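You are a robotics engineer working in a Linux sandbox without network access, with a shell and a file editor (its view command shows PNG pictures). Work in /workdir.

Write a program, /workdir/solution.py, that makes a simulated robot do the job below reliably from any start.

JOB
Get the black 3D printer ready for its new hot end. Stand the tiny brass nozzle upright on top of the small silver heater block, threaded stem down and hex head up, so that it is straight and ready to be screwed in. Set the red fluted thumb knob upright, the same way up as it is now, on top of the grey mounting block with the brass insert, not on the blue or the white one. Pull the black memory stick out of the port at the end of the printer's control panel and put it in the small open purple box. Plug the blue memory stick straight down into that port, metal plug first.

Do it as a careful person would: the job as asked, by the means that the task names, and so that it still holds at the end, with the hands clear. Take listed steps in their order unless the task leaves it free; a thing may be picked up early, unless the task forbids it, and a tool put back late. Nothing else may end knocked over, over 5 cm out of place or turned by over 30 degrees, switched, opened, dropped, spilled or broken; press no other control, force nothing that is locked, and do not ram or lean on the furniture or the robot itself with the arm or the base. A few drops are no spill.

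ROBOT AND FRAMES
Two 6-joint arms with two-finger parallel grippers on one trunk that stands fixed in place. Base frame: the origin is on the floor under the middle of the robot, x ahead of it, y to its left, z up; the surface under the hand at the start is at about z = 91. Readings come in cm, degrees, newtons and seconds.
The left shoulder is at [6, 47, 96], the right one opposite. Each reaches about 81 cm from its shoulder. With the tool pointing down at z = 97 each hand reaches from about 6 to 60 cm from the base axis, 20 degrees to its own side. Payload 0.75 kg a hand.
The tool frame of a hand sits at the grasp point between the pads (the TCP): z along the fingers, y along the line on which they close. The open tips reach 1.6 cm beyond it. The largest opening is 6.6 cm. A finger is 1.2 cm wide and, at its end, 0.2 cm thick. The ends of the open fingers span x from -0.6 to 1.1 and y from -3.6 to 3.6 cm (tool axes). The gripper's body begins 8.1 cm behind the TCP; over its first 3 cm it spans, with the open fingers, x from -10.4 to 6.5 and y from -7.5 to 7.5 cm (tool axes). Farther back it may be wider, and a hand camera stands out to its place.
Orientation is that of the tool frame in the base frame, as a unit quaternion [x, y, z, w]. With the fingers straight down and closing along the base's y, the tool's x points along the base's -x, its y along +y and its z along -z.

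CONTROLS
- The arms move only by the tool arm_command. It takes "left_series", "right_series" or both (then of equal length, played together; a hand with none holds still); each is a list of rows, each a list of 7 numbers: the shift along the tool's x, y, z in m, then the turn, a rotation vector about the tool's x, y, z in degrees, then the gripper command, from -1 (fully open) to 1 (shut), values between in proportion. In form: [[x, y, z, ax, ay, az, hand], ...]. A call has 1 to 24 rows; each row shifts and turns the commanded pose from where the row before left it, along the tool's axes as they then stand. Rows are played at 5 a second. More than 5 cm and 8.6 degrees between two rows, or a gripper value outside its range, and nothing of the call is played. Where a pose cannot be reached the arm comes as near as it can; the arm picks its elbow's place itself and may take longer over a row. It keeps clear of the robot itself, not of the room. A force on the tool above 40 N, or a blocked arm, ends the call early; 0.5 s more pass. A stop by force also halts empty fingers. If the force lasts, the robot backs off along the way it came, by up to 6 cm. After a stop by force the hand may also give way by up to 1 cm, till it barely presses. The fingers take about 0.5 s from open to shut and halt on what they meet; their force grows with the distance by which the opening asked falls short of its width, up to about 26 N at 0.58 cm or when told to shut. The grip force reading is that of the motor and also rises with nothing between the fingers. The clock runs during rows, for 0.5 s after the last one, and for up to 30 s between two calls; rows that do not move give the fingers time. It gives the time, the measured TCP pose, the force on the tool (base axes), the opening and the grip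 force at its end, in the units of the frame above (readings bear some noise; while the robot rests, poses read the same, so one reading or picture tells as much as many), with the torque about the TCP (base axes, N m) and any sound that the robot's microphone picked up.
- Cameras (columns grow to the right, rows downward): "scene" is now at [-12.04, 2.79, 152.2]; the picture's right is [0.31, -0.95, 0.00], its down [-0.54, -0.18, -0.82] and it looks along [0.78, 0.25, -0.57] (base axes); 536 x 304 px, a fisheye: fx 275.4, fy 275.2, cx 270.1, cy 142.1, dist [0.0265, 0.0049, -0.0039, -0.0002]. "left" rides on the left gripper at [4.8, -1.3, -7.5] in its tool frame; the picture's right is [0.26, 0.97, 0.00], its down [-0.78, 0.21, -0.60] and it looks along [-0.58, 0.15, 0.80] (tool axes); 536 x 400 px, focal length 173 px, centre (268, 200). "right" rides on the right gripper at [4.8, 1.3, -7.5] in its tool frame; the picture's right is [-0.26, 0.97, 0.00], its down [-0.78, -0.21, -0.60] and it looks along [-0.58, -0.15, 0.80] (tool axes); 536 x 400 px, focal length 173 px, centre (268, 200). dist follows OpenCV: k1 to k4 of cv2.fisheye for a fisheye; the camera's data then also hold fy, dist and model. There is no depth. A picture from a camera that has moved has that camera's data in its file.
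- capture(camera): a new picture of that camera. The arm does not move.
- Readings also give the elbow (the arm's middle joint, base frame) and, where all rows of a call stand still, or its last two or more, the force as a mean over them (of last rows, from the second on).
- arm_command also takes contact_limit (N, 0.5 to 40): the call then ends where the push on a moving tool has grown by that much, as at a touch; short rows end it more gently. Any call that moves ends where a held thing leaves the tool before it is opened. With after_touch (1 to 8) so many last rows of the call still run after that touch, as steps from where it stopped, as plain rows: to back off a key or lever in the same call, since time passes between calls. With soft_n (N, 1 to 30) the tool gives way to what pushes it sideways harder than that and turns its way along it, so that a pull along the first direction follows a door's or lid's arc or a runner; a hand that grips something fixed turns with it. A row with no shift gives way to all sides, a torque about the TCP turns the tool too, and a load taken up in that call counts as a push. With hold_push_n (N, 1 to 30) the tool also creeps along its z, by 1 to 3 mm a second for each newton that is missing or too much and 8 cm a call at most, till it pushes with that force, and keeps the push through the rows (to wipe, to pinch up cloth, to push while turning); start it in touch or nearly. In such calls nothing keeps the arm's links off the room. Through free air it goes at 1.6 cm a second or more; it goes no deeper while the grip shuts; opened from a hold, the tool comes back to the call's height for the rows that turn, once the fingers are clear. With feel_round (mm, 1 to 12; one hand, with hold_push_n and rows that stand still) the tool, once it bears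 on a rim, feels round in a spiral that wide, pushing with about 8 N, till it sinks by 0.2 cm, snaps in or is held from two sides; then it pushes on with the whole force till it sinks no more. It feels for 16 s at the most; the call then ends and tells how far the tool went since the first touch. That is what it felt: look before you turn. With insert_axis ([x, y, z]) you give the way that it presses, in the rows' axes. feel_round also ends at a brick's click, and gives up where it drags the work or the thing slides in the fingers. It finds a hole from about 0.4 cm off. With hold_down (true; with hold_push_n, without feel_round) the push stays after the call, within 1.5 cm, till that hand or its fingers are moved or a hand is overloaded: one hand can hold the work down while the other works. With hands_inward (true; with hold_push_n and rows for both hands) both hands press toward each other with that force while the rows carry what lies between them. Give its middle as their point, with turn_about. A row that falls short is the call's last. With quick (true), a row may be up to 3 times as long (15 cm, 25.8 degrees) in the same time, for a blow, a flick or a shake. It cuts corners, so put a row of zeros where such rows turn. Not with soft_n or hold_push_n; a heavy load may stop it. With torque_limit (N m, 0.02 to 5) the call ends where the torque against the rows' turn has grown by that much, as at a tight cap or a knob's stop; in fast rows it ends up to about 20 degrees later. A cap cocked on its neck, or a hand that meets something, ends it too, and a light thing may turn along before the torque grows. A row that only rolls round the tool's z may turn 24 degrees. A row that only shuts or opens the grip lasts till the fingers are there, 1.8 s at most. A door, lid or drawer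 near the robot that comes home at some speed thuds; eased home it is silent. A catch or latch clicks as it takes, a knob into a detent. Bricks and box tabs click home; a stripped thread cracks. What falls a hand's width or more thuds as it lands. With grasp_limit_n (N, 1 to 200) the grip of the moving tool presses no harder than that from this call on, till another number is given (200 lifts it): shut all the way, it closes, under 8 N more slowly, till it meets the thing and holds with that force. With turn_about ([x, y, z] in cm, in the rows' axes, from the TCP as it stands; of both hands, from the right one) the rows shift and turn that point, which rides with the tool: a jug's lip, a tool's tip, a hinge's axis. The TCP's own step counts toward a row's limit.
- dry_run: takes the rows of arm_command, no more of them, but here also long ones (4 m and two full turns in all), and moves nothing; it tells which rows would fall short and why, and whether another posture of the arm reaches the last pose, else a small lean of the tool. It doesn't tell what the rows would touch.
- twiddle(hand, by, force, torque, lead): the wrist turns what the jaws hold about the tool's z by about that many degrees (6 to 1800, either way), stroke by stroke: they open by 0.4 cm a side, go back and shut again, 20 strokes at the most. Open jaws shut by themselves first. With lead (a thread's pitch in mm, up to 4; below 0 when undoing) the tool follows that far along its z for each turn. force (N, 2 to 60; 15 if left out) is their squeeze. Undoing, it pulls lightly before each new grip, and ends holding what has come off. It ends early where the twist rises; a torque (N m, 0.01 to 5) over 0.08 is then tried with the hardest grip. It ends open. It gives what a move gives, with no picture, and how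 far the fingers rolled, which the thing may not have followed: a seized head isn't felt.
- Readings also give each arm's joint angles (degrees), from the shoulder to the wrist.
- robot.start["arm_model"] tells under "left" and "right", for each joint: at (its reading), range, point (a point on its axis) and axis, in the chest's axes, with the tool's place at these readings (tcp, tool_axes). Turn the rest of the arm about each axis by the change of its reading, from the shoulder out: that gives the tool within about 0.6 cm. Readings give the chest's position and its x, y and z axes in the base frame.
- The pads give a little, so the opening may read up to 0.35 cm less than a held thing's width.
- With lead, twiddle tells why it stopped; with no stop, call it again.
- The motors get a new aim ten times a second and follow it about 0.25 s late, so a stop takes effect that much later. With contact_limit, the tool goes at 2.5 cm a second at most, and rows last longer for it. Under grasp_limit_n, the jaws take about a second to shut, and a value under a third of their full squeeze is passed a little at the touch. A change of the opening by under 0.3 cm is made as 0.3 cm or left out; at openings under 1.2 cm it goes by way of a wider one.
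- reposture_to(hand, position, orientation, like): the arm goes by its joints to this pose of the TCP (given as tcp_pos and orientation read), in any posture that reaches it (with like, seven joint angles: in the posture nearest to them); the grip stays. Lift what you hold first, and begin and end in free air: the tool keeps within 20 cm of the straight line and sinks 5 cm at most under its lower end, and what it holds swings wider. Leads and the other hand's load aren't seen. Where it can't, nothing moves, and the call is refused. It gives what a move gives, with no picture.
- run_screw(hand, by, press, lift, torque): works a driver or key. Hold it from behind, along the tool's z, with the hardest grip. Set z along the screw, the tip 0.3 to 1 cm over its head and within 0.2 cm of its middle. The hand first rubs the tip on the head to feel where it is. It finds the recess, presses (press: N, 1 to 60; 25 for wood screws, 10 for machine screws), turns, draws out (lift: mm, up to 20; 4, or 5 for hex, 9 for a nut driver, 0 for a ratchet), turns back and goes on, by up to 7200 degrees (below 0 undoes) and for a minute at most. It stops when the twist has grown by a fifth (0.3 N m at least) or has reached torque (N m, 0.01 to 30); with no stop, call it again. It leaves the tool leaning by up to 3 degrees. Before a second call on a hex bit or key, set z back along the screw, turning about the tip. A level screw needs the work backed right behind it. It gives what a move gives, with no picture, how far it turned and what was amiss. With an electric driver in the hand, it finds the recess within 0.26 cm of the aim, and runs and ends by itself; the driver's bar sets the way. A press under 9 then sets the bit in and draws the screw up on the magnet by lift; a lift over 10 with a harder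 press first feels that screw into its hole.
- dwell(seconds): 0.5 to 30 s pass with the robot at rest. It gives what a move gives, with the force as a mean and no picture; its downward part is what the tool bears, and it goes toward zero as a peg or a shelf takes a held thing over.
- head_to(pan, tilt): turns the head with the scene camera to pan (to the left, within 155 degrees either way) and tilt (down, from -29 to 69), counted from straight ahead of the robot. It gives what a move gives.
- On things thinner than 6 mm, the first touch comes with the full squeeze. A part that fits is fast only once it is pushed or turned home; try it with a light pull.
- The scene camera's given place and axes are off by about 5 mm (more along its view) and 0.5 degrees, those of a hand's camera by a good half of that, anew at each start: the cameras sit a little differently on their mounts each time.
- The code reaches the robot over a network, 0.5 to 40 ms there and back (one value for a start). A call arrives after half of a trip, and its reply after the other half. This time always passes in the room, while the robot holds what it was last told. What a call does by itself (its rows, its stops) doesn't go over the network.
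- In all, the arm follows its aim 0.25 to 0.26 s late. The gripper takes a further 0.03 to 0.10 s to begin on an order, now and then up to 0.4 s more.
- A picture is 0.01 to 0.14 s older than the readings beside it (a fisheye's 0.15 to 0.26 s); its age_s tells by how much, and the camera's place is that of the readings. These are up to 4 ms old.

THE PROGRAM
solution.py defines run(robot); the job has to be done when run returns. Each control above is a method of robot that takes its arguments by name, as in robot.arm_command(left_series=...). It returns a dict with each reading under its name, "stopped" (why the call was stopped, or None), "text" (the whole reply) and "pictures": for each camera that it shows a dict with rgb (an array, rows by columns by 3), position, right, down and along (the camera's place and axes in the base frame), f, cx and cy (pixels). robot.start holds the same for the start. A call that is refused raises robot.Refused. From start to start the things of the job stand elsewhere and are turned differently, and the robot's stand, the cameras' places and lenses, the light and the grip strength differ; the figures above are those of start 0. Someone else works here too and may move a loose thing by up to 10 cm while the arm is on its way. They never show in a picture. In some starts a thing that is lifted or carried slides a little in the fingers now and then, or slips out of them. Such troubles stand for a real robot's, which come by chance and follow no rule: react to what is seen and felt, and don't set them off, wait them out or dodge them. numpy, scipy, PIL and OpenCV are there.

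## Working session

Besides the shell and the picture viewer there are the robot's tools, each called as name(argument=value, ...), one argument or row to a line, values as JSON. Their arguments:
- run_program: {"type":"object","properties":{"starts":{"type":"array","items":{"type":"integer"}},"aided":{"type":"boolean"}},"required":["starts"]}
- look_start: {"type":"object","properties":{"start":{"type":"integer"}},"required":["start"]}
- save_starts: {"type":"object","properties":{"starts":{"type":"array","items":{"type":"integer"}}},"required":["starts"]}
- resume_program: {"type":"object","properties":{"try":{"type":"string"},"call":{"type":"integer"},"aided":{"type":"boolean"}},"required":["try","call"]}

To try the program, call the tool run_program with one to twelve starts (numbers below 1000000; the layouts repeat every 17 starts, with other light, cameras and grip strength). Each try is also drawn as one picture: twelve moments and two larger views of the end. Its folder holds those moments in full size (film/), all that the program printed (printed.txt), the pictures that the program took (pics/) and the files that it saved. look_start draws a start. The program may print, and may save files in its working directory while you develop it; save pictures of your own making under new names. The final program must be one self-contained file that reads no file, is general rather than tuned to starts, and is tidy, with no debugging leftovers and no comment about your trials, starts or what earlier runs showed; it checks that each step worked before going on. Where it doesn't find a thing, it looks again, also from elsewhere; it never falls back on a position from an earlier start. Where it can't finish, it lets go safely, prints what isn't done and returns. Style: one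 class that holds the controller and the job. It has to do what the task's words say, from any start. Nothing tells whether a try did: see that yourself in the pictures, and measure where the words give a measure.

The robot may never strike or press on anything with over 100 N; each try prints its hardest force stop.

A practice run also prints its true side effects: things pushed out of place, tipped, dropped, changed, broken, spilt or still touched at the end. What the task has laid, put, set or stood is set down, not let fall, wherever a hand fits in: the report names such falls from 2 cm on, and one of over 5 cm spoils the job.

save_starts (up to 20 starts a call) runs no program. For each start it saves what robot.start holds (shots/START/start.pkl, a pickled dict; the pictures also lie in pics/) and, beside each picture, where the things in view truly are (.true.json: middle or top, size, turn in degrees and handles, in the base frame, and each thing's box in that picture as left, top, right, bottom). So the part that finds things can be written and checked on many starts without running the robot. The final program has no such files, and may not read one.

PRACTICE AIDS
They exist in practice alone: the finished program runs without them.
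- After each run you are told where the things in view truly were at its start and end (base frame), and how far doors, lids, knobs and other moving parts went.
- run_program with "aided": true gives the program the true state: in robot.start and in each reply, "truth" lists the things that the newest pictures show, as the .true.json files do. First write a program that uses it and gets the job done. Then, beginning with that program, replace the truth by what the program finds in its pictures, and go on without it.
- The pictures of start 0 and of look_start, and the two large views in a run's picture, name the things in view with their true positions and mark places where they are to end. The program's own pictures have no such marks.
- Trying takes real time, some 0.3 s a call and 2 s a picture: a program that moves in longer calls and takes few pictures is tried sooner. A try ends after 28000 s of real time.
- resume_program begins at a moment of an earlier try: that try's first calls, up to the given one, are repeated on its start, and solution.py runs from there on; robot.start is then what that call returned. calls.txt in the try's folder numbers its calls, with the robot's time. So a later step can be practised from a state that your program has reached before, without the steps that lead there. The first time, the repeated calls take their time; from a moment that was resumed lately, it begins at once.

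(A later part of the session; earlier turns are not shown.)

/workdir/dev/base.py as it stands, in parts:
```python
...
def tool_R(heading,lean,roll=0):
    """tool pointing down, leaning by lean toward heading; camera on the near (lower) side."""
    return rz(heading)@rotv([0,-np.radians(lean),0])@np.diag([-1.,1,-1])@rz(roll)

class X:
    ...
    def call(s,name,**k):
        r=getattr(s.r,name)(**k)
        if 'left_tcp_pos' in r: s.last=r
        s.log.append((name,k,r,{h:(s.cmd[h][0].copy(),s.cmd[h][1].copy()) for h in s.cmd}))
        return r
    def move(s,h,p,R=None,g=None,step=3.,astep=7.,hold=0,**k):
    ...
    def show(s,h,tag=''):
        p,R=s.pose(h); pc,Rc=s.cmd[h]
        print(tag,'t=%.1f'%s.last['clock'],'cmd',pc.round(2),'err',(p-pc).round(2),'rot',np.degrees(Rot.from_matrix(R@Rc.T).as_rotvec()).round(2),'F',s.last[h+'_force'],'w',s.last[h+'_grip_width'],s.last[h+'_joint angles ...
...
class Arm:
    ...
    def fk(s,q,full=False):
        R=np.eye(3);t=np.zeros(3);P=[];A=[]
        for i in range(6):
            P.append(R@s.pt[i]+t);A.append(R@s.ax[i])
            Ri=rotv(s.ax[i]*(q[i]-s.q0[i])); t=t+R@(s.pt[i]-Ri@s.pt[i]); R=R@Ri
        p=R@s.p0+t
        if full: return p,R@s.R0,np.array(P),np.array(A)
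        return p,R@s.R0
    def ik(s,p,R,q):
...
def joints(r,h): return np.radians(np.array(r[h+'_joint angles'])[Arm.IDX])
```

run_program(
  starts=[0,14,7],
  aided=true,
)

```text
start 0: the program ran to its end; ended at 117 s after 100 calls; force stops 0; side effects: none; picture: runs/004_start0/film.png
truly, at the start (base frame, cm): brass nozzle middle [47.7, -7.4, 92.0], turned -176.0 degrees; heater block middle [46.8, 13.8, 91.5], turned 157.0 degrees; red fluted knob middle [42.8, 5.7, 92.0], turned -165.0 degrees; grey mounting block middle [54.8, 23.9, 92.0], turned -87.0 degrees; black memory stick middle [46.0, -9.6, 99.1], turned -180.0 degrees; purple project box middle [32.8, 1.3, 92.3], turned -17.0 degrees; blue memory stick middle [45.4, 22.1, 91.4], turned 70.0 degrees; printer one stick port top [46.0, -9.6, 96.5], turned 180.0 degrees; printer one back right levelling wheel middle [48.2, -50.7, 98.0], turned to 0.0 degrees (shut -180.0, open 180.0); printer two power button middle [18.3, -72.1, 102.8], slid to -0.0 (shut 0.0, open 0.2); printer one print head middle [61.1, -36.9, 122.7], slid to 0.0 (shut -13.0, open 14.0); printer one front right levelling wheel middle [48.2, -25.3, 98.0], turned to 0.0 degrees (shut -180.0, open 180.0); printer one bed middle [61.0, -38.0, 100.1], slid to 0.0 (shut -9.0, open 7.0); printer one gantry middle [67.9, -39.0, 123.1], slid to 16.0 (shut 0.0, open 36.0); blank memory stick middle [58.0, 42.0, 93.6], turned 90.0 degrees
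truly, at the end (base frame, cm): brass nozzle middle [47.7, -7.4, 92.0], turned -176.0 degrees; heater block middle [46.8, 13.8, 91.5], turned 157.0 degrees; red fluted knob middle [42.8, 5.7, 92.0], turned -165.0 degrees; grey mounting block middle [54.8, 23.9, 92.0], turned -87.0 degrees; black memory stick middle [46.0, -9.6, 99.1], turned -180.0 degrees; purple project box middle [32.8, 1.3, 92.3], turned -17.0 degrees; blue memory stick middle [45.4, 22.1, 91.4], turned 70.0 degrees; printer one stick port top [46.0, -9.6, 96.5], turned 180.0 degrees; printer one back right levelling wheel middle [48.2, -50.7, 98.0], turned to 0.0 degrees (shut -180.0, open 180.0); blank memory stick middle [58.0, 42.0, 93.6], turned 90.0 degrees; printer one stop button middle [53.5, -6.3, 94.1], slid to -0.0 (shut 0.0, open 0.2); printer two power button middle [18.3, -72.1, 102.8], slid to -0.0 (shut 0.0, open 0.2); blue mounting block middle [71.0, 14.5, 92.0], turned 98.0 degrees; printer one start button middle [57.5, -7.1, 94.7], slid to -0.0 (shut 0.0, open 0.2); printer one print head middle [61.1, -36.9, 122.7], slid to 0.0 (shut -13.0, open 14.0); printer one front right levelling wheel middle [48.2, -25.3, 98.0], turned to 0.0 degrees (shut -180.0, open 180.0)
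truly, parts that move: printer one back right levelling wheel turns from -180 (shut) to 180 (open) degrees: 0 at the start, 0 to 0 on the way, 0 at the end; printer two power button slides from 0 (shut) to 2 (open) mm: -0 at the start, -0 to -0 on the way, -0 at the end; printer one print head slides from -130 (shut) to 140 (open) mm: 0 at the start, 0 to 0 on the way, 0 at the end; printer one front right levelling wheel turns from -180 (shut) to 180 (open) degrees: 0 at the start, 0 to 0 on the way, 0 at the end; printer one bed slides from -90 (shut) to 70 (open) mm: 0 at the start, 0 to 0 on the way, 0 at the end; printer one gantry slides from 0 (shut) to 360 (open) mm: 160 at the start, 160 to 160 on the way, 160 at the end; printer two start button slides from 0 (shut) to 2 (open) mm: -0 at the start, -0 to -0 on the way, -0 at the end; printer one mode dial turns from 0 (shut) to 240 (open) degrees: -0 at the start, -0 to -0 on the way, -0 at the end
flip t=80.7 cmd [ 35.   15.4 108. ] err [-0.12  1.66 -0.18] rot [-0.81 -0.25  0.62] F [-1.4, 2.8, -1.2] w 6.59 [51.2, -0.8, 0.0, 89.9, -11.4, 73.7, -144.0]

start 14: the program ran to its end; ended at 117 s after 100 calls; force stops 0; side effects: none; picture: runs/004_start14/film.png
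truly, at the start (base frame, cm): brass nozzle middle [35.2, -6.1, 92.0], turned 133.0 degrees; heater block middle [60.7, -19.8, 91.5], turned -120.0 degrees; red fluted knob middle [36.4, -13.9, 92.0], turned 28.0 degrees; grey mounting block middle [59.4, -14.0, 92.0], turned -120.0 degrees; black memory stick middle [46.0, -29.6, 99.1], turned -180.0 degrees; purple project box middle [41.1, -23.8, 92.3], turned 134.0 degrees; blue memory stick middle [45.4, 2.1, 91.4], turned 70.0 degrees; printer one stick port top [46.0, -29.6, 96.5], turned -180.0 degrees; printer one front right levelling wheel middle [48.2, -45.3, 98.0], turned to 0.0 degrees (shut -180.0, open 180.0); printer one stop button middle [53.5, -26.3, 94.1], slid to -0.0 (shut 0.0, open 0.2); orange gearbox gear middle [58.0, 55.0, 91.6], turned 90.0 degrees; printer one mode dial middle [63.0, -27.1, 95.5], turned to -0.0 degrees (shut 0.0, open 240.0); blue gearbox gear middle [58.0, 63.0, 91.6], turned 90.0 degrees; ball bearing middle [58.0, 30.0, 91.3], turned 90.0 degrees; printer one print head middle [61.1, -56.8, 122.7], slid to 0.0 (shut -13.0, open 14.0); blank memory stick middle [58.0, 22.0, 93.6], turned 90.0 degrees
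truly, at the end (base frame, cm): brass nozzle middle [35.2, -6.1, 92.0], turned 133.0 degrees; heater block middle [60.7, -19.8, 91.5], turned -120.0 degrees; red fluted knob middle [36.4, -13.9, 92.0], turned 28.0 degrees; grey mounting block middle [59.4, -14.0, 92.0], turned -120.0 degrees; black memory stick middle [46.0, -29.6, 99.1], turned -180.0 degrees; purple project box middle [41.1, -23.8, 92.3], turned 134.0 degrees; blue memory stick middle [45.4, 2.1, 91.4], turned 70.0 degrees; printer one stick port top [46.0, -29.6, 96.5], turned -180.0 degrees; orange gearbox gear middle [58.0, 55.0, 91.6], turned 90.0 degrees; blue mounting block middle [71.0, -5.5, 92.0], turned 98.0 degrees; blue gearbox gear middle [58.0, 63.0, 91.6], turned 90.0 degrees; blank memory stick middle [58.0, 22.0, 93.6], turned 90.0 degrees; white mounting block middle [71.0, 1.0, 92.0], turned 106.0 degrees
truly, parts that move: printer one front right levelling wheel turns from -180 (shut) to 180 (open) degrees: 0 at the start, 0 to 0 on the way, 0 at the end; printer one stop button slides from 0 (shut) to 2 (open) mm: -0 at the start, -0 to -0 on the way, -0 at the end; printer one mode dial turns from 0 (shut) to 240 (open) degrees: -0 at the start, -0 to -0 on the way, -0 at the end; printer one print head slides from -130 (shut) to 140 (open) mm: 0 at the start, 0 to 0 on the way, 0 at the end; insert press ram slides from 0 (shut) to 40 (open) mm: -0 at the start, -0 to -0 on the way, -0 at the end; printer one power button slides from 0 (shut) to 2 (open) mm: -0 at the start, -0 to -0 on the way, -0 at the end; printer one start button slides from 0 (shut) to 2 (open) mm: -0 at the start, -0 to -0 on the way, -0 at the end
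flip t=83.3 cmd [ 35.   -4.6 108. ] err [-0.06  0.07 -0.29] rot [-0.44 -0.24  0.22] F [-1.9, -2.0, -2.4] w 6.59 [51.6, 20.3, 0.0, 61.2, 10.8, 82.0, 145.8]

start 7: the program ran to its end; ended at 119 s after 100 calls; force stops 0; side effects: none; picture: runs/004_start7/film.png
truly, at the start (base frame, cm): heater block middle [55.7, 8.5, 91.5], turned -149.0 degrees; red fluted knob middle [43.7, 27.2, 92.0], turned -85.0 degrees; grey mounting block middle [61.0, 16.1, 92.0], turned -140.0 degrees; black memory stick middle [46.0, -9.6, 99.1], turned -180.0 degrees; purple project box middle [32.3, -2.1, 92.3], turned -134.0 degrees; blue memory stick middle [45.4, 22.1, 91.4], turned 70.0 degrees; printer one stick port top [46.0, -9.6, 96.5], turned 180.0 degrees; printer one back right levelling wheel middle [48.2, -50.7, 98.0], turned to 0.0 degrees (shut -180.0, open 180.0); printer two power button middle [18.3, -72.1, 102.8], slid to -0.0 (shut 0.0, open 0.2); printer one print head middle [61.1, -36.9, 122.7], slid to 0.0 (shut -13.0, open 14.0); printer one front right levelling wheel middle [48.2, -25.3, 98.0], turned to 0.0 degrees (shut -180.0, open 180.0); printer one bed middle [61.0, -38.0, 100.1], slid to 0.0 (shut -9.0, open 7.0); printer one gantry middle [67.9, -39.0, 123.1], slid to 16.0 (shut 0.0, open 36.0); printer two start button middle [-2.0, -72.6, 103.2], slid to -0.0 (shut 0.0, open 0.2); blank memory stick middle [58.0, 42.0, 93.6], turned 90.0 degrees
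truly, at the end (base frame, cm): brass nozzle middle [45.7, 15.1, 92.0], turned 90.0 degrees; heater block middle [55.7, 8.5, 91.5], turned -149.0 degrees; red fluted knob middle [43.7, 27.2, 92.0], turned -85.0 degrees; grey mounting block middle [61.0, 16.1, 92.0], turned -140.0 degrees; black memory stick middle [46.0, -9.6, 99.1], turned -180.0 degrees; purple project box middle [32.3, -2.1, 92.3], turned -134.0 degrees; blue memory stick middle [45.4, 22.1, 91.4], turned 70.0 degrees; printer one stick port top [46.0, -9.6, 96.5], turned 180.0 degrees; printer one back right levelling wheel middle [48.2, -50.7, 98.0], turned to 0.0 degrees (shut -180.0, open 180.0); blank memory stick middle [58.0, 42.0, 93.6], turned 90.0 degrees; printer one stop button middle [53.5, -6.3, 94.1], slid to -0.0 (shut 0.0, open 0.2); printer two power button middle [18.3, -72.1, 102.8], slid to -0.0 (shut 0.0, open 0.2); blue mounting block middle [71.0, 14.5, 92.0], turned 98.0 degrees; printer one start button middle [57.5, -7.1, 94.7], slid to -0.0 (shut 0.0, open 0.2); printer one print head middle [61.1, -36.9, 122.7], slid to 0.0 (shut -13.0, open 14.0); printer one front right levelling wheel middle [48.2, -25.3, 98.0], turned to 0.0 degrees (shut -180.0, open 180.0)
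truly, parts that move: printer one back right levelling wheel turns from -180 (shut) to 180 (open) degrees: 0 at the start, 0 to 0 on the way, 0 at the end; printer two power button slides from 0 (shut) to 2 (open) mm: -0 at the start, -0 to -0 on the way, -0 at the end; printer one print head slides from -130 (shut) to 140 (open) mm: 0 at the start, 0 to 0 on the way, 0 at the end; printer one front right levelling wheel turns from -180 (shut) to 180 (open) degrees: 0 at the start, 0 to 0 on the way, 0 at the end; printer one bed slides from -90 (shut) to 70 (open) mm: 0 at the start, 0 to 0 on the way, 0 at the end; printer one gantry slides from 0 (shut) to 360 (open) mm: 160 at the start, 160 to 160 on the way, 160 at the end; printer two start button slides from 0 (shut) to 2 (open) mm: -0 at the start, -0 to -0 on the way, -0 at the end; printer one stop button slides from 0 (shut) to 2 (open) mm: -0 at the start, -0 to -0 on the way, -0 at the end
flip t=82.3 cmd [ 35.   15.4 108. ] err [-0.3   1.73 -0.09] rot [-0.59 -0.42  0.57] F [-0.4, 0.8, 1.3] w 6.6 [51.5, -1.1, 0.0, 90.1, -11.6, 74.0, -143.8]
```

```bash
cd /workdir; cat > dev/fr.py <<'E'
import sys; sys.path.insert(0,'/workdir/dev')
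from base import *
np.set_printoptions(linewidth=200,suppress=True,precision=2)
for run,h in [('004_start0','left'),('004_start14','right')]:
    st,log=pickle.load(open(f'runs/{run}/log.pkl','rb'))
    a=Arm(st,h); qp=None
    print(run)
    for e in log[:62]:
        if len(e)<5: continue
        r=e[2]; q=joints(r,h); qc=e[4]
        p,R=a.fk(q)
        if qp is not None:
            print('dq',np.degrees(q-qp).round(0),'lag',np.degrees(q-qc),'q2 %.0f'%np.degrees(q[1]),'fk',np.abs(p-r[h+'_tcp_pos']).max().round(2))
        qp=q
E
python3 dev/fr.py
```

```text
004_start0
dq [  5.   9. -27. -29.  39.   5.] lag [-2.64 -1.75  2.56  1.23 -0.25 -2.83] q2 6 fk 0.03
dq [  5.  11.  -9.   2. -22.  25.] lag [-2.35 -1.29  2.19  2.58  0.55 -3.5 ] q2 17 fk 0.06
dq [ 24.  10. -13. -70.  13. 112.] lag [-1.39 -3.21  5.42 -0.45 -2.82  1.22] q2 27 fk 0.04
dq [ -2.  -8.   8.  37. -12. -56.] lag [-1.34 -0.76  4.14  0.88 -2.28 -0.99] q2 19 fk 0.03
dq [-20.   4. -16.   7.  41.  16.] lag [-1.83 -2.56  4.11  0.51 -2.   -2.02] q2 22 fk 0.04
dq [  9.   9. -18.   4.  15.  -3.] lag [-1.82 -4.47  7.77  0.25 -3.79 -1.47] q2 32 fk 0.04
dq [-18. -18.  50.  33. -56. -90.] lag [-2.2   0.61  1.45  2.12  0.53 -3.2 ] q2 13 fk 0.03
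dq [ 14. -38.  29. -24.  -9.  45.] lag [-4.73 -1.43  2.01  5.81 -0.21 -7.94] q2 -25 fk 0.05
dq [ 27.  42. -47. -34.  23.  62.] lag [-1.12 -3.44  5.46  0.08 -2.63 -0.03] q2 17 fk 0.06
dq [  1.  -3.   8. -12.   2.  21.] lag [-1.05 -1.29  4.29 -0.11 -2.33  0.33] q2 14 fk 0.03
dq [-13. -10.   2.  33.  11. -60.] lag [-1.47 -1.3   4.51  0.65 -2.23 -1.8 ] q2 4 fk 0.03
dq [ 13. -18.  25. -33. -14.  56.] lag [-1.65 -2.23  3.27  0.37 -1.74 -1.21] q2 -14 fk 0.04
dq [-24.   7.  -1.  41.   3. -90.] lag [-2.36 -2.76  3.5   0.95 -1.34 -2.79] q2 -7 fk 0.05
dq [ 13.  38. -62. -10.  24.  48.] lag [-1.61 -5.15  8.34  0.75 -4.02 -1.41] q2 30 fk 0.03
dq [ -6.  -8.  15. -12. -16.  15.] lag [-1.37 -1.35  5.04  0.98 -2.24 -1.02] q2 22 fk 0.05
dq [ -15.  -21.   51.   74.  -36. -118.] lag [-2.38  0.12  1.75  2.52  1.2  -4.17] q2 1 fk 0.07
dq [ 29.  10. -23. -77.   8. 114.] lag [-1.43 -2.91  4.21  0.65 -2.05 -1.27] q2 11 fk 0.02
dq [ -9. -12.  11.  24.   3. -43.] lag [-1.42 -1.02  2.74  1.02 -1.35 -1.82] q2 -1 fk 0.01
dq [-20.  15. -31.  -2.  33.   1.] lag [-2.07 -2.59  4.02  1.23 -1.82 -2.26] q2 14 fk 0.03
dq [ 20.  18. -18.   0.   6. -13.] lag [-1.6  -3.84  6.54  0.28 -2.91 -1.3 ] q2 32 fk 0.05
dq [  2. -33.  42. -28. -29.  66.] lag [-1.93 -0.86  3.18  0.77 -1.79 -1.22] q2 -1 fk 0.03
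dq [-18.  17. -25.  26.   3. -48.] lag [-1.96 -2.28  3.72  1.63 -1.61 -2.2 ] q2 16 fk 0.04
dq [16. -2. 13. -2. 23.  1.] lag [-2.1  -1.21  3.43 -0.12 -2.11 -2.04] q2 13 fk 0.02
dq [-23.  21. -28.  33. -21. -55.] lag [-1.67 -2.05  3.4   1.18 -0.21 -2.36] q2 35 fk 0.07
dq [  3. -42.  52. -33. -15.  57.] lag [-2.9  -0.23  1.88  2.7  -1.22 -3.82] q2 -7 fk 0.06
dq [ 17.  30. -54.  -2.  53.  48.] lag [-1.66 -4.02  6.28  0.08 -2.74 -1.45] q2 23 fk 0.03
dq [ -4.  -5.  30.  38. -61. -99.] lag [-1.44 -2.21  2.79  2.48 -0.22 -3.6 ] q2 17 fk 0.05
dq [-18.   9. -10.   8.  23. -27.] lag [-1.7  -1.58  3.12  1.37 -0.1  -2.8 ] q2 26 fk 0.03
dq [ 10. -40.  51. -61. -34. 102.] lag [-3.26 -0.17  1.66  3.84 -2.35 -5.42] q2 -13 fk 0.05
004_start14
dq [-11.   0.  -5.   8.  14.  -7.] lag [-0.05  1.85 -0.19 -0.12  0.06  0.17] q2 41 fk 0.02
dq [-5. -5.  0. 15. 36. -4.] lag [ 0.26  1.59  0.93 -0.41 -1.25  0.27] q2 36 fk 0.05
dq [-15.  -4.  14.  46. -32. -94.] lag [ 0.29 -0.69  0.97 -0.56 -0.58  0.41] q2 33 fk 0.02
dq [ 10. -19.  25. -34. -16.  50.] lag [-0.03  1.5  -0.11 -0.49  0.09  0.15] q2 13 fk 0.04
dq [ 25.   7. -14. -15.  -2.  25.] lag [-0.25 -0.49  1.16 -0.51 -0.43  0.33] q2 20 fk 0.04
dq [-27. -14.  21.  29.  13. -56.] lag [ 0.42  1.36 -0.09 -0.56 -0.52  0.68] q2 6 fk 0.04
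dq [  1.   7.  -9.  10.   6. -17.] lag [-0.15 -0.88  0.93 -0.49 -0.7   0.48] q2 13 fk 0.04
dq [ 19.  12. -31. -33.  22.  59.] lag [ 0.07 -0.18 -0.17 -0.32  0.34  0.43] q2 26 fk 0.05
dq [ -3.  -4.  16.  28. -20. -45.] lag [ 0.39  1.52 -0.61 -1.    0.24  0.9 ] q2 21 fk 0.02
dq [ 12.  22. -34. -35.  23.  74.] lag [-0.15 -0.37  0.49 -0.32 -0.16 -0.01] q2 44 fk 0.07
dq [-22. -19.  26.  10.  -5. -44.] lag [ 0.09  2.02 -1.1  -0.32  0.5   0.23] q2 25 fk 0.05
dq [ -1.  20. -39.  10.   6.  -8.] lag [ 0.33 -0.82  1.42 -0.65 -0.67  0.29] q2 46 fk 0.05
dq [ 21. -25.  67. -62. -52.  96.] lag [ 0.18  1.44 -0.46 -0.15  0.38  0.01] q2 21 fk 0.05
dq [ -21.  -15.   14.   68.    5. -102.] lag [ 0.08  1.53 -0.37 -0.23 -0.37  0.22] q2 5 fk 0.04
dq [ 16.   4. -13. -26.   9.  45.] lag [-0.35 -0.79  0.37 -0.39  0.41  0.08] q2 9 fk 0.05
dq [-10.  15. -22.   1.  30.  13.] lag [ 0.23 -0.75  0.79 -0.35 -0.26  0.03] q2 24 fk 0.06
dq [  1.  -1.  -6.  25. -15. -60.] lag [ 0.2  -0.57  0.63 -0.6  -0.08  0.06] q2 23 fk 0.06
dq [ 11.  14. -16. -22.  33.  39.] lag [ 0.11  0.01  0.08 -0.38 -0.08  0.16] q2 38 fk 0.05
dq [-10. -29.  55. -40. -64.  56.] lag [ 0.21  1.68 -0.27 -0.89  0.39  0.94] q2 8 fk 0.01
dq [  6.  35. -55.   1.  35.  10.] lag [ 0.1   0.14 -0.66 -0.17  0.62  0.01] q2 44 fk 0.02
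dq [  2.  -7.  11.  50. -22. -83.] lag [-0.04 -0.69  1.32 -0.99 -0.55  0.5 ] q2 36 fk 0.03
dq [-16.  -0. -14.   6.  35. -23.] lag [ 0.43 -0.48  2.05 -0.69 -0.89  0.13] q2 36 fk 0.09
dq [ 11.   7.  -1. -36. -19.  74.] lag [-0.3  -0.21  0.29  0.02  0.09 -0.34] q2 43 fk 0.04
dq [ 12. -12.  19.  21. -10. -37.] lag [-0.05  2.41 -0.71 -0.86  0.51  0.52] q2 32 fk 0.07
dq [-26. -13.  25.   4.  -6.  -7.] lag [ 0.33  1.19  0.45 -0.43 -0.04  0.59] q2 19 fk 0.02
dq [  6.   2.  -3.  41.  10. -66.] lag [-0.   -0.5   0.65 -0.41 -0.65  0.33] q2 20 fk 0.02
dq [ 17.  -7.   8. -62.  -4. 112.] lag [ 0.22 -0.38  0.67 -0.99 -0.14  1.15] q2 14 fk 0.04
dq [-14.  -1.   6.  31. -14. -64.] lag [ 0.38  1.2  -0.07 -1.19 -0.11  0.87] q2 13 fk 0.03
dq [ -0.   7. -20. -38.  21.  76.] lag [ 0.42 -0.62  0.62 -0.18 -0.01  0.34] q2 20 fk 0.05
```

```bash
cd /workdir; python3 - <<'E'
import sys; sys.path.insert(0,'/workdir/dev')
from base import *
np.set_printoptions(linewidth=200,suppress=True,precision=2)
for run,h in [('004_start0','left'),('004_start7','left'),('004_start14','right')]:
    st,log=pickle.load(open(f'runs/{run}/log.pkl','rb'))
    print(run)
    for i,e in enumerate(log):
        if e[0]!='arm_command': continue
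        r=e[2]; p=np.array(r[h+'_tcp_pos']); R=Rot.from_quat(r[h+'_orientation']).as_matrix()
        extra=[l for l in r['text'].split('\n') if not l.startswith(('clock','left_','right_','chest','head')) and 'allow a turn' not in l]
        if i<9 or extra: print(i,len(e[1][h+'_series']),e[3][h][0],p-e[3][h][0],np.degrees(Rot.from_matrix(R@e[3][h][1].T).as_rotvec()),r[h+'_joint angles'],extra,r['clock'])
E
```

```text
004_start0
2 4 [ 30.    8.4 117. ] [0.05 1.84 0.01] [-0.46 -0.34 -0.11] [56.8, 28.5, 0.0, 25.8, 0.1, 125.7, 56.6] ['left hand out of reach, approached as far as the arm can: row 4 (row 4: joint 5 at its end (1 is at the shoulder); short by 1.7 cm and 0.0 degrees)'] 2.6
3 13 [46.82 27.21 99.44] [-0.2   1.49 -0.01] [-1.08 -0.55 -0.43] [14.3, -3.1, 0.0, 119.7, 50.7, 29.7, -68.2] [] 5.8
5 8 [ 44.43  24.26 102.09] [-0.19  1.83 -0.05] [-0.66 -0.03  0.26] [19.7, 6.3, 0.0, 92.9, 21.3, 69.1, -63.5] [] 7.9
7 7 [ 53.34  17.32 101.3 ] [-0.04  1.78 -0.09] [-0.41  0.55 -0.14] [24.5, 17.2, 0.0, 84.0, 23.0, 47.5, -38.1] [] 9.8
004_start7
2 5 [ 30.    8.4 117. ] [-0.26  1.84 -0.06] [-0.23 -0.11 -0.11] [57.1, 27.8, 0.0, 27.4, 0.1, 125.2, 57.0] ['left hand out of reach, approached as far as the arm can: row 5 (row 5: joint 5 at its end (1 is at the shoulder); short by 1.8 cm and 0.0 degrees)'] 2.8
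3 13 [46.82 27.21 99.44] [-0.27  1.6   0.44] [-0.9  -0.23 -0.49] [14.2, -3.4, 0.0, 119.1, 49.1, 30.6, -66.6] [] 5.9
5 8 [ 44.43  24.26 102.09] [-0.28  1.95 -0.11] [-0.44  0.1   0.45] [19.7, 6.1, 0.0, 93.2, 21.2, 69.1, -63.4] [] 8.1
7 7 [ 53.34  17.32 101.3 ] [-0.43  1.72 -0.29] [-0.39  0.5  -0.25] [24.8, 16.6, 0.0, 85.2, 22.9, 46.7, -38.0] [] 10.1
004_start14
2 6 [ 30.  -11.6 117. ] [-0.04 -0.12  0.05] [-0.11 -0.11  0.  ] [55.9, 23.3, 0.0, 34.9, -0.1, 122.4, 55.5] [] 3.0
3 13 [46.82  7.21 99.44] [-0.17 -0.17 -0.12] [-0.58  0.2  -0.32] [58.2, 41.2, 0.0, 51.7, -24.8, 46.2, 34.8] [] 6.1
5 6 [ 53.34  -2.68 101.3 ] [ 0.17  0.06 -1.95] [-1.14  1.16 -0.21] [47.4, 41.3, 0.0, 46.9, -16.7, 59.8, 28.2] [] 7.8
7 8 [ 45.24 -12.38 102.03] [ 0.21  0.23 -1.9 ] [-1.14  0.64 -0.04] [42.0, 36.4, 0.0, 47.0, -1.3, 95.9, 24.2] [] 9.9
```

```bash
cd /workdir; cat > dev/fr2.py <<'E'
import sys; sys.path.insert(0,'/workdir/dev')
from base import *
np.set_printoptions(linewidth=200,suppress=True,precision=2)
D=[]
for run,h in [('004_start14','right')]:
    st,log=pickle.load(open(f'runs/{run}/log.pkl','rb'))
    a=Arm(st,h); qp=None
    for e in log:
        if len(e)<5: continue
        r=e[2]; q=joints(r,h); qc=e[4]
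        p,R,P,A=a.fk(q,True)
        J=np.vstack([np.cross(A,p-P).T/100,A.T])
        tau=J.T@np.r_[r[h+'_force'],r[h+'_torque']]
        # unit gravity moments: mass at elbow, wrist, tcp
        G=np.array([[np.cross(A[j],x-P[j])[2]/100*(j<k) for j in range(6)] for x,k in((P[2],2),(P[4],4),(p,6))])
        D.append((np.degrees(q-qc),tau,G,np.degrees(q-qp) if qp is not None else q*0)); qp=q
L=np.array([d[0] for d in D]);T=np.array([d[1] for d in D]);G=np.array([d[2] for d in D]);DQ=np.array([d[3] for d in D])
for j in range(6):
    Xm=np.c_[T[:,j],np.ones(len(T)),G[:,:,j]]
    c=np.linalg.lstsq(Xm,L[:,j],rcond=1e-4)[0]; print(j,c,'res',(L[:,j]-Xm@c).std().round(3),'kp',(57.3/c[0]).round(1))
import matplotlib
E
python3 dev/fr2.py; cat >> dev/fr2.py <<'E'
E
sed -i '/import matplotlib/d' dev/fr2.py; cat >> dev/fr2.py <<'E'
for j in (1,2,4):
    print('joint',j)
    for i in np.argsort(DQ[:,j])[::2]: print('  dq %6.1f lag %5.2f tau %6.2f G'%(DQ[i,j],L[i,j],T[i,j]),G[i,:,j])
E
python3 dev/fr2.py | tail -76
```

```text
0 [0.04 0.1  0.   0.   0.  ] res 0.22 kp 1533.9
1 [-0.22 -0.51 13.32 -9.47  1.64] res 0.959 kp -266.1
2 [0.07 3.33 0.   5.27 3.68] res 0.828 kp 872.9
3 [-0.01 -0.45  0.   -0.   -1.72] res 0.251 kp -4784.7
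4 [ 0.01 -0.58  0.    0.   -4.79] res 0.474 kp 8289.6
5 [-0.27  0.3   0.    0.    0.  ] res 0.35 kp -209.1
5 [-0.27  0.3   0.    0.    0.  ] res 0.35 kp -209.1
joint 1
  dq  -29.1 lag  1.68 tau   0.46 G [-0.1  -0.39 -0.51]
  dq  -26.5 lag  1.53 tau  -0.61 G [-0.16 -0.46 -0.52]
  dq  -20.5 lag  2.06 tau  -0.14 G [-0.16 -0.46 -0.52]
  dq  -18.6 lag  2.02 tau  -0.88 G [-0.18 -0.48 -0.52]
  dq  -15.5 lag  1.53 tau   0.77 G [-0.09 -0.37 -0.48]
  dq  -14.0 lag  1.36 tau   1.10 G [-0.09 -0.39 -0.46]
  dq  -11.6 lag  2.41 tau  -1.56 G [-0.21 -0.51 -0.62]
  dq   -8.3 lag  1.39 tau  -1.25 G [-0.17 -0.47 -0.49]
  dq   -6.6 lag -0.38 tau   1.80 G [-0.13 -0.42 -0.5 ]
  dq   -4.2 lag  1.52 tau  -0.93 G [-0.16 -0.46 -0.55]
  dq   -3.0 lag  1.15 tau   5.08 G [-0.23 -0.53 -0.57]
  dq   -1.0 lag  1.20 tau  -0.42 G [-0.12 -0.41 -0.51]
  dq   -0.3 lag -0.48 tau   4.62 G [-0.22 -0.52 -0.58]
  dq    0.0 lag -0.15 tau   1.70 G [-0.24 -0.54 -0.67]
  dq    1.7 lag -0.50 tau   0.72 G [-0.16 -0.45 -0.53]
  dq    3.9 lag -0.79 tau   2.27 G [-0.11 -0.4  -0.5 ]
  dq    7.0 lag -0.88 tau   1.11 G [-0.13 -0.42 -0.49]
  dq    7.4 lag -0.21 tau   3.88 G [-0.25 -0.55 -0.65]
  dq   14.2 lag  0.01 tau   3.66 G [-0.23 -0.53 -0.52]
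  dq   19.3 lag -0.55 tau   3.95 G [-0.23 -0.53 -0.57]
  dq   20.3 lag -0.43 tau   3.07 G [-0.21 -0.5  -0.47]
  dq   22.1 lag  0.04 tau   4.04 G [-0.24 -0.54 -0.64]
  dq   26.1 lag -1.21 tau   4.29 G [-0.26 -0.56 -0.61]
  dq   35.1 lag  0.14 tau   2.64 G [-0.25 -0.55 -0.62]
joint 2
  dq  -55.5 lag -0.66 tau   6.63 G [-0.   -0.3  -0.37]
  dq  -39.1 lag  1.42 tau  -2.55 G [-0.   -0.28 -0.35]
  dq  -33.7 lag  0.49 tau   8.49 G [-0.   -0.29 -0.34]
  dq  -29.1 lag -0.29 tau   8.07 G [-0.  -0.3 -0.4]
  dq  -27.5 lag  3.67 tau   7.79 G [-0.   -0.3  -0.36]
  dq  -20.4 lag  1.07 tau   8.11 G [-0.   -0.3  -0.34]
  dq  -18.0 lag  1.48 tau   6.87 G [-0.   -0.3  -0.35]
  dq  -14.0 lag  2.05 tau   6.57 G [-0.   -0.29 -0.36]
  dq  -12.9 lag  0.37 tau   6.49 G [-0.  -0.3 -0.4]
  dq   -6.4 lag  0.63 tau   1.00 G [-0.   -0.3  -0.39]
  dq   -2.9 lag  0.65 tau   5.39 G [-0.   -0.29 -0.37]
  dq   -0.1 lag  2.55 tau   3.42 G [-0.   -0.3  -0.34]
  dq    0.1 lag  0.93 tau  -7.20 G [-0.  -0.3 -0.3]
  dq    5.8 lag -0.07 tau  -4.98 G [-0.   -0.29 -0.39]
  dq    8.4 lag  0.67 tau   6.33 G [-0.   -0.29 -0.37]
  dq    9.6 lag  1.29 tau  -7.27 G [-0.   -0.3  -0.31]
  dq   13.8 lag  0.97 tau   5.96 G [-0.   -0.3  -0.38]
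  dq   15.3 lag  0.39 tau  -6.96 G [-0.   -0.3  -0.33]
  dq   18.9 lag -0.71 tau  -7.24 G [-0.   -0.3  -0.41]
  dq   21.5 lag -0.92 tau  -6.23 G [-0.   -0.3  -0.35]
  dq   24.7 lag  0.45 tau  -6.35 G [-0.   -0.29 -0.39]
  dq   27.5 lag  0.41 tau  -6.39 G [-0.   -0.3  -0.36]
  dq   48.1 lag  0.45 tau  -6.01 G [-0.   -0.29 -0.38]
  dq   66.7 lag -0.46 tau  -4.45 G [-0.   -0.28 -0.41]
joint 4
  dq  -63.8 lag  0.39 tau  -2.78 G [ 0.   -0.   -0.08]
  dq  -33.7 lag -0.26 tau  -3.81 G [ 0.   -0.   -0.08]
  dq  -22.1 lag -0.55 tau   4.87 G [ 0.   -0.   -0.12]
  dq  -18.6 lag  0.09 tau   6.53 G [ 0.  -0.  -0.1]
  dq  -15.3 lag -0.08 tau   1.53 G [ 0.   -0.   -0.09]
  dq  -11.2 lag -0.19 tau  -4.88 G [ 0.   -0.   -0.03]
  dq   -5.8 lag -0.04 tau  -3.94 G [ 0.   -0.   -0.09]
  dq   -5.2 lag -0.37 tau  -2.88 G [ 0.  -0.  -0.1]
  dq   -4.4 lag -0.89 tau  -5.53 G [ 0.   -0.   -0.06]
  dq   -4.1 lag -0.14 tau   3.53 G [ 0.   -0.   -0.07]
  dq   -0.1 lag -1.03 tau   7.02 G [ 0.   -0.   -0.05]
  dq    0.6 lag  0.26 tau   6.14 G [ 0.   -0.   -0.09]
  dq    1.8 lag -0.56 tau   4.42 G [ 0.   -0.   -0.04]
  dq    4.9 lag -0.37 tau  -3.23 G [ 0.   -0.   -0.09]
  dq    6.3 lag -0.70 tau   3.70 G [ 0.   -0.   -0.05]
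  dq    7.2 lag -1.13 tau  -6.26 G [ 0.   -0.   -0.01]
  dq    9.2 lag  0.41 tau   3.41 G [ 0.  -0.  -0.1]
  dq    9.9 lag -1.32 tau   0.62 G [ 0.   -0.   -0.04]
  dq   12.7 lag -0.51 tau  -4.27 G [ 0.   -0.   -0.06]
  dq   21.4 lag -0.01 tau   4.17 G [ 0.   -0.   -0.07]
  dq   23.3 lag -0.16 tau   7.23 G [ 0.   -0.   -0.04]
  dq   33.4 lag -0.08 tau   5.81 G [ 0.   -0.    0.01]
  dq   35.0 lag  0.62 tau   6.12 G [ 0.   -0.   -0.06]
  dq   59.7 lag -0.13 tau   5.23 G [ 0.   -0.    0.03]Traceback (most recent call last):
  File "/workdir/dev/fr2.py", line 21, in <module>
    import matplotlib
ModuleNotFoundError: No module named 'matplotlib'
```

```bash
cd /workdir; cat > dev/e4.py <<'E'
def run(robot):
    x=X(robot); h='left'
    a=Arm(robot.start,h)
    r=robot.dry_run(left_series=[[0,0,0,0,0,0,-1]]); print(r)
    out=[]
    for p,R in [((38,22,104),tool_R(-38,0)),((50,2,100),tool_R(-45,35))]:
        p=np.array(p,float)
        r=x.call('reposture_to',hand=h,position=[float(v) for v in p],orientation=[float(v) for v in Rot.from_matrix(R).as_quat()]); x.cmd[h]=(p,R); x.show(h,'rep')
        print([l for l in r['text'].split('\n') if not l.startswith(('clock','left_','right_','chest','head'))])
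        q0=a.ik(p,R,joints(r,h))
        for j in range(6):
            st={0:0.15,1:0.3,2:0.25,3:0.3,4:0.25,5:0.3}[j]
            for k in list(range(1,9))+list(range(7,-11,-1))+list(range(-9,1)):
                q=q0.copy(); q[j]+=np.radians(k*st)
                r=x.move(h,*a.fk(q))
                out.append((j,q,{k:v for k,v in r.items() if k.startswith(('left','clock'))}))
    pickle.dump((robot.start,out),open('j.pkl','wb'))
E
cat dev/base.py dev/e4.py > solution.py
```

```text
(no output)
```

run_program(
  starts=[1],
  aided=true,
)

```text
start 1: the program ran to its end; ended at 321 s after 435 calls; force stops 0; side effects: none; picture: runs/005_start1/film.png
truly, at the start (base frame, cm): heater block middle [59.7, 16.2, 91.5], turned -158.0 degrees; red fluted knob middle [33.7, 6.0, 92.0], turned -127.0 degrees; grey mounting block middle [56.8, 25.9, 92.0], turned 41.0 degrees; black memory stick middle [46.0, -9.6, 99.1], turned -180.0 degrees; purple project box middle [34.4, -3.8, 92.3], turned 136.0 degrees; blue memory stick middle [45.4, 22.1, 91.4], turned 70.0 degrees; printer one stick port top [46.0, -9.6, 96.5], turned 180.0 degrees; printer one back right levelling wheel middle [48.2, -50.7, 98.0], turned to 0.0 degrees (shut -180.0, open 180.0); printer two power button middle [18.3, -72.1, 102.8], slid to -0.0 (shut 0.0, open 0.2); printer one print head middle [61.1, -36.9, 122.7], slid to 0.0 (shut -13.0, open 14.0); printer one front right levelling wheel middle [48.2, -25.3, 98.0], turned to 0.0 degrees (shut -180.0, open 180.0); printer one bed middle [61.0, -38.0, 100.1], slid to 0.0 (shut -9.0, open 7.0); printer two mode dial middle [3.5, -72.7, 104.0], turned to -0.0 degrees (shut 0.0, open 240.0); printer one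 gantry middle [67.9, -39.0, 123.1], slid to 16.0 (shut 0.0, open 36.0); printer two start button middle [-2.0, -72.6, 103.2], slid to -0.0 (shut 0.0, open 0.2)
truly, at the end (base frame, cm): heater block middle [59.7, 16.2, 91.5], turned -158.0 degrees; red fluted knob middle [33.7, 6.0, 92.0], turned -127.0 degrees; grey mounting block middle [56.8, 25.9, 92.0], turned 41.0 degrees; black memory stick middle [46.0, -9.6, 99.1], turned -180.0 degrees; purple project box middle [34.4, -3.8, 92.3], turned 136.0 degrees; blue memory stick middle [45.4, 22.1, 91.4], turned 70.0 degrees; printer one stick port top [46.0, -9.6, 96.5], turned 180.0 degrees; printer one mode dial middle [63.0, -7.2, 95.5], turned to -0.0 degrees (shut 0.0, open 240.0); blue mounting block middle [71.0, 14.5, 92.0], turned 98.0 degrees; printer one back right levelling wheel middle [48.2, -50.7, 98.0], turned to 0.0 degrees (shut -180.0, open 180.0); printer one front right levelling wheel middle [48.2, -25.3, 98.0], turned to 0.0 degrees (shut -180.0, open 180.0); white mounting block middle [71.0, 21.0, 92.0], turned 106.0 degrees; printer two power button middle [18.3, -72.1, 102.8], slid to -0.0 (shut 0.0, open 0.2); printer one print head middle [61.1, -36.9, 122.7], slid to 0.0 (shut -13.0, open 14.0); bed sponge middle [75.7, 25.5, 92.6]; printer one bed middle [61.0, -38.0, 100.1], slid to 0.0 (shut -9.0, open 7.0)
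truly, parts that move: printer one back right levelling wheel turns from -180 (shut) to 180 (open) degrees: 0 at the start, 0 to 0 on the way, 0 at the end; printer two power button slides from 0 (shut) to 2 (open) mm: -0 at the start, -0 to -0 on the way, -0 at the end; printer one print head slides from -130 (shut) to 140 (open) mm: 0 at the start, 0 to 0 on the way, 0 at the end; printer one front right levelling wheel turns from -180 (shut) to 180 (open) degrees: 0 at the start, 0 to 0 on the way, 0 at the end; printer one bed slides from -90 (shut) to 70 (open) mm: 0 at the start, 0 to 0 on the way, 0 at the end; printer two mode dial turns from 0 (shut) to 240 (open) degrees: -0 at the start, -0 to -0 on the way, -0 at the end; printer one gantry slides from 0 (shut) to 360 (open) mm: 160 at the start, 160 to 160 on the way, 160 at the end; printer two start button slides from 0 (shut) to 2 (open) mm: -0 at the start, -0 to -0 on the way, -0 at the end
'grey mounting block', 'centre': [56.8, 25.9, 92.0], 'size': [4.4, 3.2, 2.0], 'yaw': 41.0, 'tilt': 0, 'foot_top_z': [91.0, 93.0]}, {'name': 'black memory stick', 'centre': [46.0, -9.6, 99.1], 'size': [1.8, 0.9, 5.2], 'yaw': -180.0, 'tilt': 0, 'foot_top_z': [96.5, 101.7]}, {'name': 'purple project box', 'centre': [34.4, -3.8, 92.3], 'size': [7.2, 5.2, 2.6], 'yaw': 136.0, 'tilt': 0, 'foot_top_z': [91.0, 93.6]}, {'name': 'blue memory stick', 'centre': [45.4, 22.1, 91.4], 'size': [1.8, 0.9, 5.2], 'yaw': 70.0, 'tilt': 90, 'foot_top_z': [91.0, 91.9]}, {'name': 'printer one stick port', 'top': [46.0, -9.6, 96.5], 'size': [1.4, 0.7], 'yaw': 180.0}, {'name': 'printer one back right levelling wheel', 'centre': [48.2, -50.7, 98.0], 'handles': [[48.2, -50.7, 98.0]], 'moves': 'turns', 'axis': [0.0, 0.0, 1.0], 'pivot': [48.2, -50.7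, 91.0], 'now': 0.0, 'shut_open': [-180.0, 180.0]}, {'name': 'printer two power button', 'centre': [18.3, -72.1, 102.8], 'handles': [[18.3, -71.9, 103.1]], 'moves': 'slides', 'axis': [0.0, -0.6, -0.8], 'now': -0.0, 'shut_open': [0.0, 0.2]}, {'name': 'printer one print head', 'centre': [61.1, -36.9, 122.7], 'moves': 'slides', 'axis': [-1.0, 0.0, 0.0], 'now': 0.0, 'shut_open': [-13.0, 14.0]}, {'name': 'printer one front right levelling wheel', 'centre': [48.2, -25.3, 98.0], 'handles': [[48.2, -25.3, 98.0]], 'moves': 'turns', 'axis': [0.0, 0.0, 1.0], 'pivot': [48.2, -25.3, 91.0], 'now': 0.0, 'shut_open': [-180.0, 180.0]}, {'name': 'printer one bed', 'centre': [61.0, -38.0, 100.1], 'handles': [[61.0, -22.5, 100.6]], 'moves': 'slides', 'axis': [0.0, 1.0, 0.0], 'now': 0.0, 'shut_open': [-9.0, 7.0]}, {'name': 'printer two mode dial', 'centre': [3.5, -72.7, 104.0], 'handles': [[3.5, -72.5, 104.2]], 'moves': 'turns', 'axis': [0.0, -0.6, -0.8], 'pivot': [3.5, -73.2, 103.3], 'now': -0.0, 'shut_open': [0.0, 240.0]}, {'name': 'printer one gantry', 'centre': [67.9, -39.0, 123.1], 'moves': 'slides', 'axis': [0.0, 0.0, 1.0], 'now': 16.0, 'shut_open': [0.0, 36.0]}, {'name': 'printer two start button', 'centre': [-2.0, -72.6, 103.2], 'handles': [[-2.0, -72.4, 103.5]], 'moves': 'slides', 'axis': [0.0, -0.6, -0.8], 'now': -0.0, 'shut_open': [0.0, 0.2]}], 'pictures': {}}
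rep t=1.5 cmd [ 38.  22. 104.] err [-0.07 -0.11 -0.34] rot [0.3  0.87 0.08] F [3.5, -3.3, 6.0] w 6.61 [38.1, 9.8, 0.0, 82.0, 0.3, 89.1, 0.2]
[]
rep t=161.2 cmd [ 50.   2. 100.] err [-0.18  0.44 -1.02] rot [ 1.16  1.18 -0.05] F [-13.9, 14.7, -3.4] w 6.61 [45.6, 33.7, 0.0, 60.1, -0.4, 53.0, 0.7]
[]
```

```bash
cd /workdir; head -c 400 runs/005_start1/printed.txt; echo; cat > dev/plot.py <<'E'
import numpy as np,cv2
def panel(series,title='',w=380,h=260):
    im=np.full((h,w,3),255,np.uint8)
    X=np.concatenate([s[0] for s in series]);Y=np.concatenate([s[1] for s in series])
    x0,x1,y0,y1=X.min(),X.max()+1e-9,Y.min(),Y.max()+1e-9
    f=lambda x,y:(int(40+(x-x0)/(x1-x0)*(w-50)),int(h-22-(y-y0)/(y1-y0)*(h-44)))
    if y0<0<y1: cv2.line(im,f(x0,0),f(x1,0),(200,200,200))
    if x0<0<x1: cv2.line(im,f(0,y0),f(0,y1),(200,200,200))
    cols=[(200,0,0),(0,0,220),(0,150,0),(0,150,200),(150,0,150),(90,90,90)]
    for s,c in zip(series,cols):
        P=[f(a,b) for a,b in zip(s[0],s[1])]
        if len(s)<3:
            for a,b in zip(P,P[1:]): cv2.line(im,a,b,c,1,cv2.LINE_AA)
        for a in P: cv2.circle(im,a,2,c,-1)
    for t,p in((title,(45,14)),('%.2f'%y1,(0,28)),('%.2f'%y0,(0,h-22)),('%.2f'%x0,(35,h-6)),('%.2f'%x1,(w-50,h-6))): cv2.putText(im,t,p,0,0.42,(0,0,0),1,cv2.LINE_AA)
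    return im
def grid(ps,cols,out='/workdir/v/m.png'):
    while len(ps)%cols: ps.append(ps[0]*0+255)
    cv2.imwrite(out,np.vstack([np.hstack(ps[i:i+cols]) for i in range(0,len(ps),cols)]))
E
cat > dev/fr3.py <<'E'
import sys; sys.path.insert(0,'/workdir/dev')
from base import *; from plot import *
np.set_printoptions(linewidth=200,suppress=True,precision=2)
st,out=pickle.load(open('runs/005_start1/j.pkl','rb')); a=Arm(st,'left'); ps=[]
for b in range(12):
    o=out[b*36:(b+1)*36]; j=o[0][0]; q0=o[-1][1]
    qc=np.degrees([e[1]-q0 for e in o]); qm=np.degrees([joints(e[2],'left')-q0 for e in o])
    T=[]
    for e in o:
        p,R,P,A=a.fk(joints(e[2],'left'),True); J=np.vstack([np.cross(A,p-P).T/100,A.T]); T.append(J.T@np.r_[e[2]['left_force'],e[2]['left_torque']])
    T=np.array(T)
    ps.append(panel([(qc[:,j],qm[:,j]),(qc[:,j],qc[:,j])],'joint %d'%j))
    print(j,'others range',np.ptp(qm,axis=0),'kp',np.polyfit(np.radians(qm-qc)[:,j],T[:,j],1))
grid(ps,3)
E
python3 dev/fr3.py
```

```text
{'stopped': None, 'text': 'every row is in reach', 'every row is in reach': '', 'truth': [{'name': 'heater block', 'centre': [59.7, 16.2, 91.5], 'size': [2.0, 2.0, 1.1], 'yaw': -158.0, 'tilt': 0, 'foot_top_z': [91.0, 92.1]}, {'name': 'red fluted knob', 'centre': [33.7, 6.0, 92.0], 'size': [3.9, 3.9, 2.0], 'yaw': -127.0, 'tilt': 0, 'foot_top_z': [91.0, 93.0]}, {'name': 'grey mounting block', 'centr
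0 others range [2.3 0.1 0.4 0.5 0.4 0.2] kp [93.3  -0.04]
1 others range [0.  3.4 0.1 0.3 0.3 0.2] kp [36.89 -0.28]
2 others range [0.  0.2 4.1 0.3 0.4 0. ] kp [487.2   -1.57]
3 others range [0.  0.2 0.2 5.2 0.1 0.1] kp [30.19  0.05]
4 others range [0.  0.  0.1 0.2 4.1 0. ] kp [97.65  0.  ]
5 others range [0.  0.  0.1 0.1 0.2 4.9] kp [6.66 0.  ]
0 others range [2.2 0.6 0.9 0.7 0.8 0.7] kp [72.39 -0.06]
1 others range [0.  2.7 0.6 0.3 0.9 0. ] kp [86.09 -2.1 ]
2 others range [0.1 0.8 4.9 0.4 0.8 0. ] kp [160.01   0.6 ]
3 others range [0.1 0.3 0.3 5.1 0.6 0.1] kp [16.25  0.02]
4 others range [0.  0.1 0.4 0.5 4.5 0. ] kp [106.36  -0.03]
5 others range [0.  0.  0.5 0.5 0.7 5.2] kp [ 6.09 -0.  ]
```

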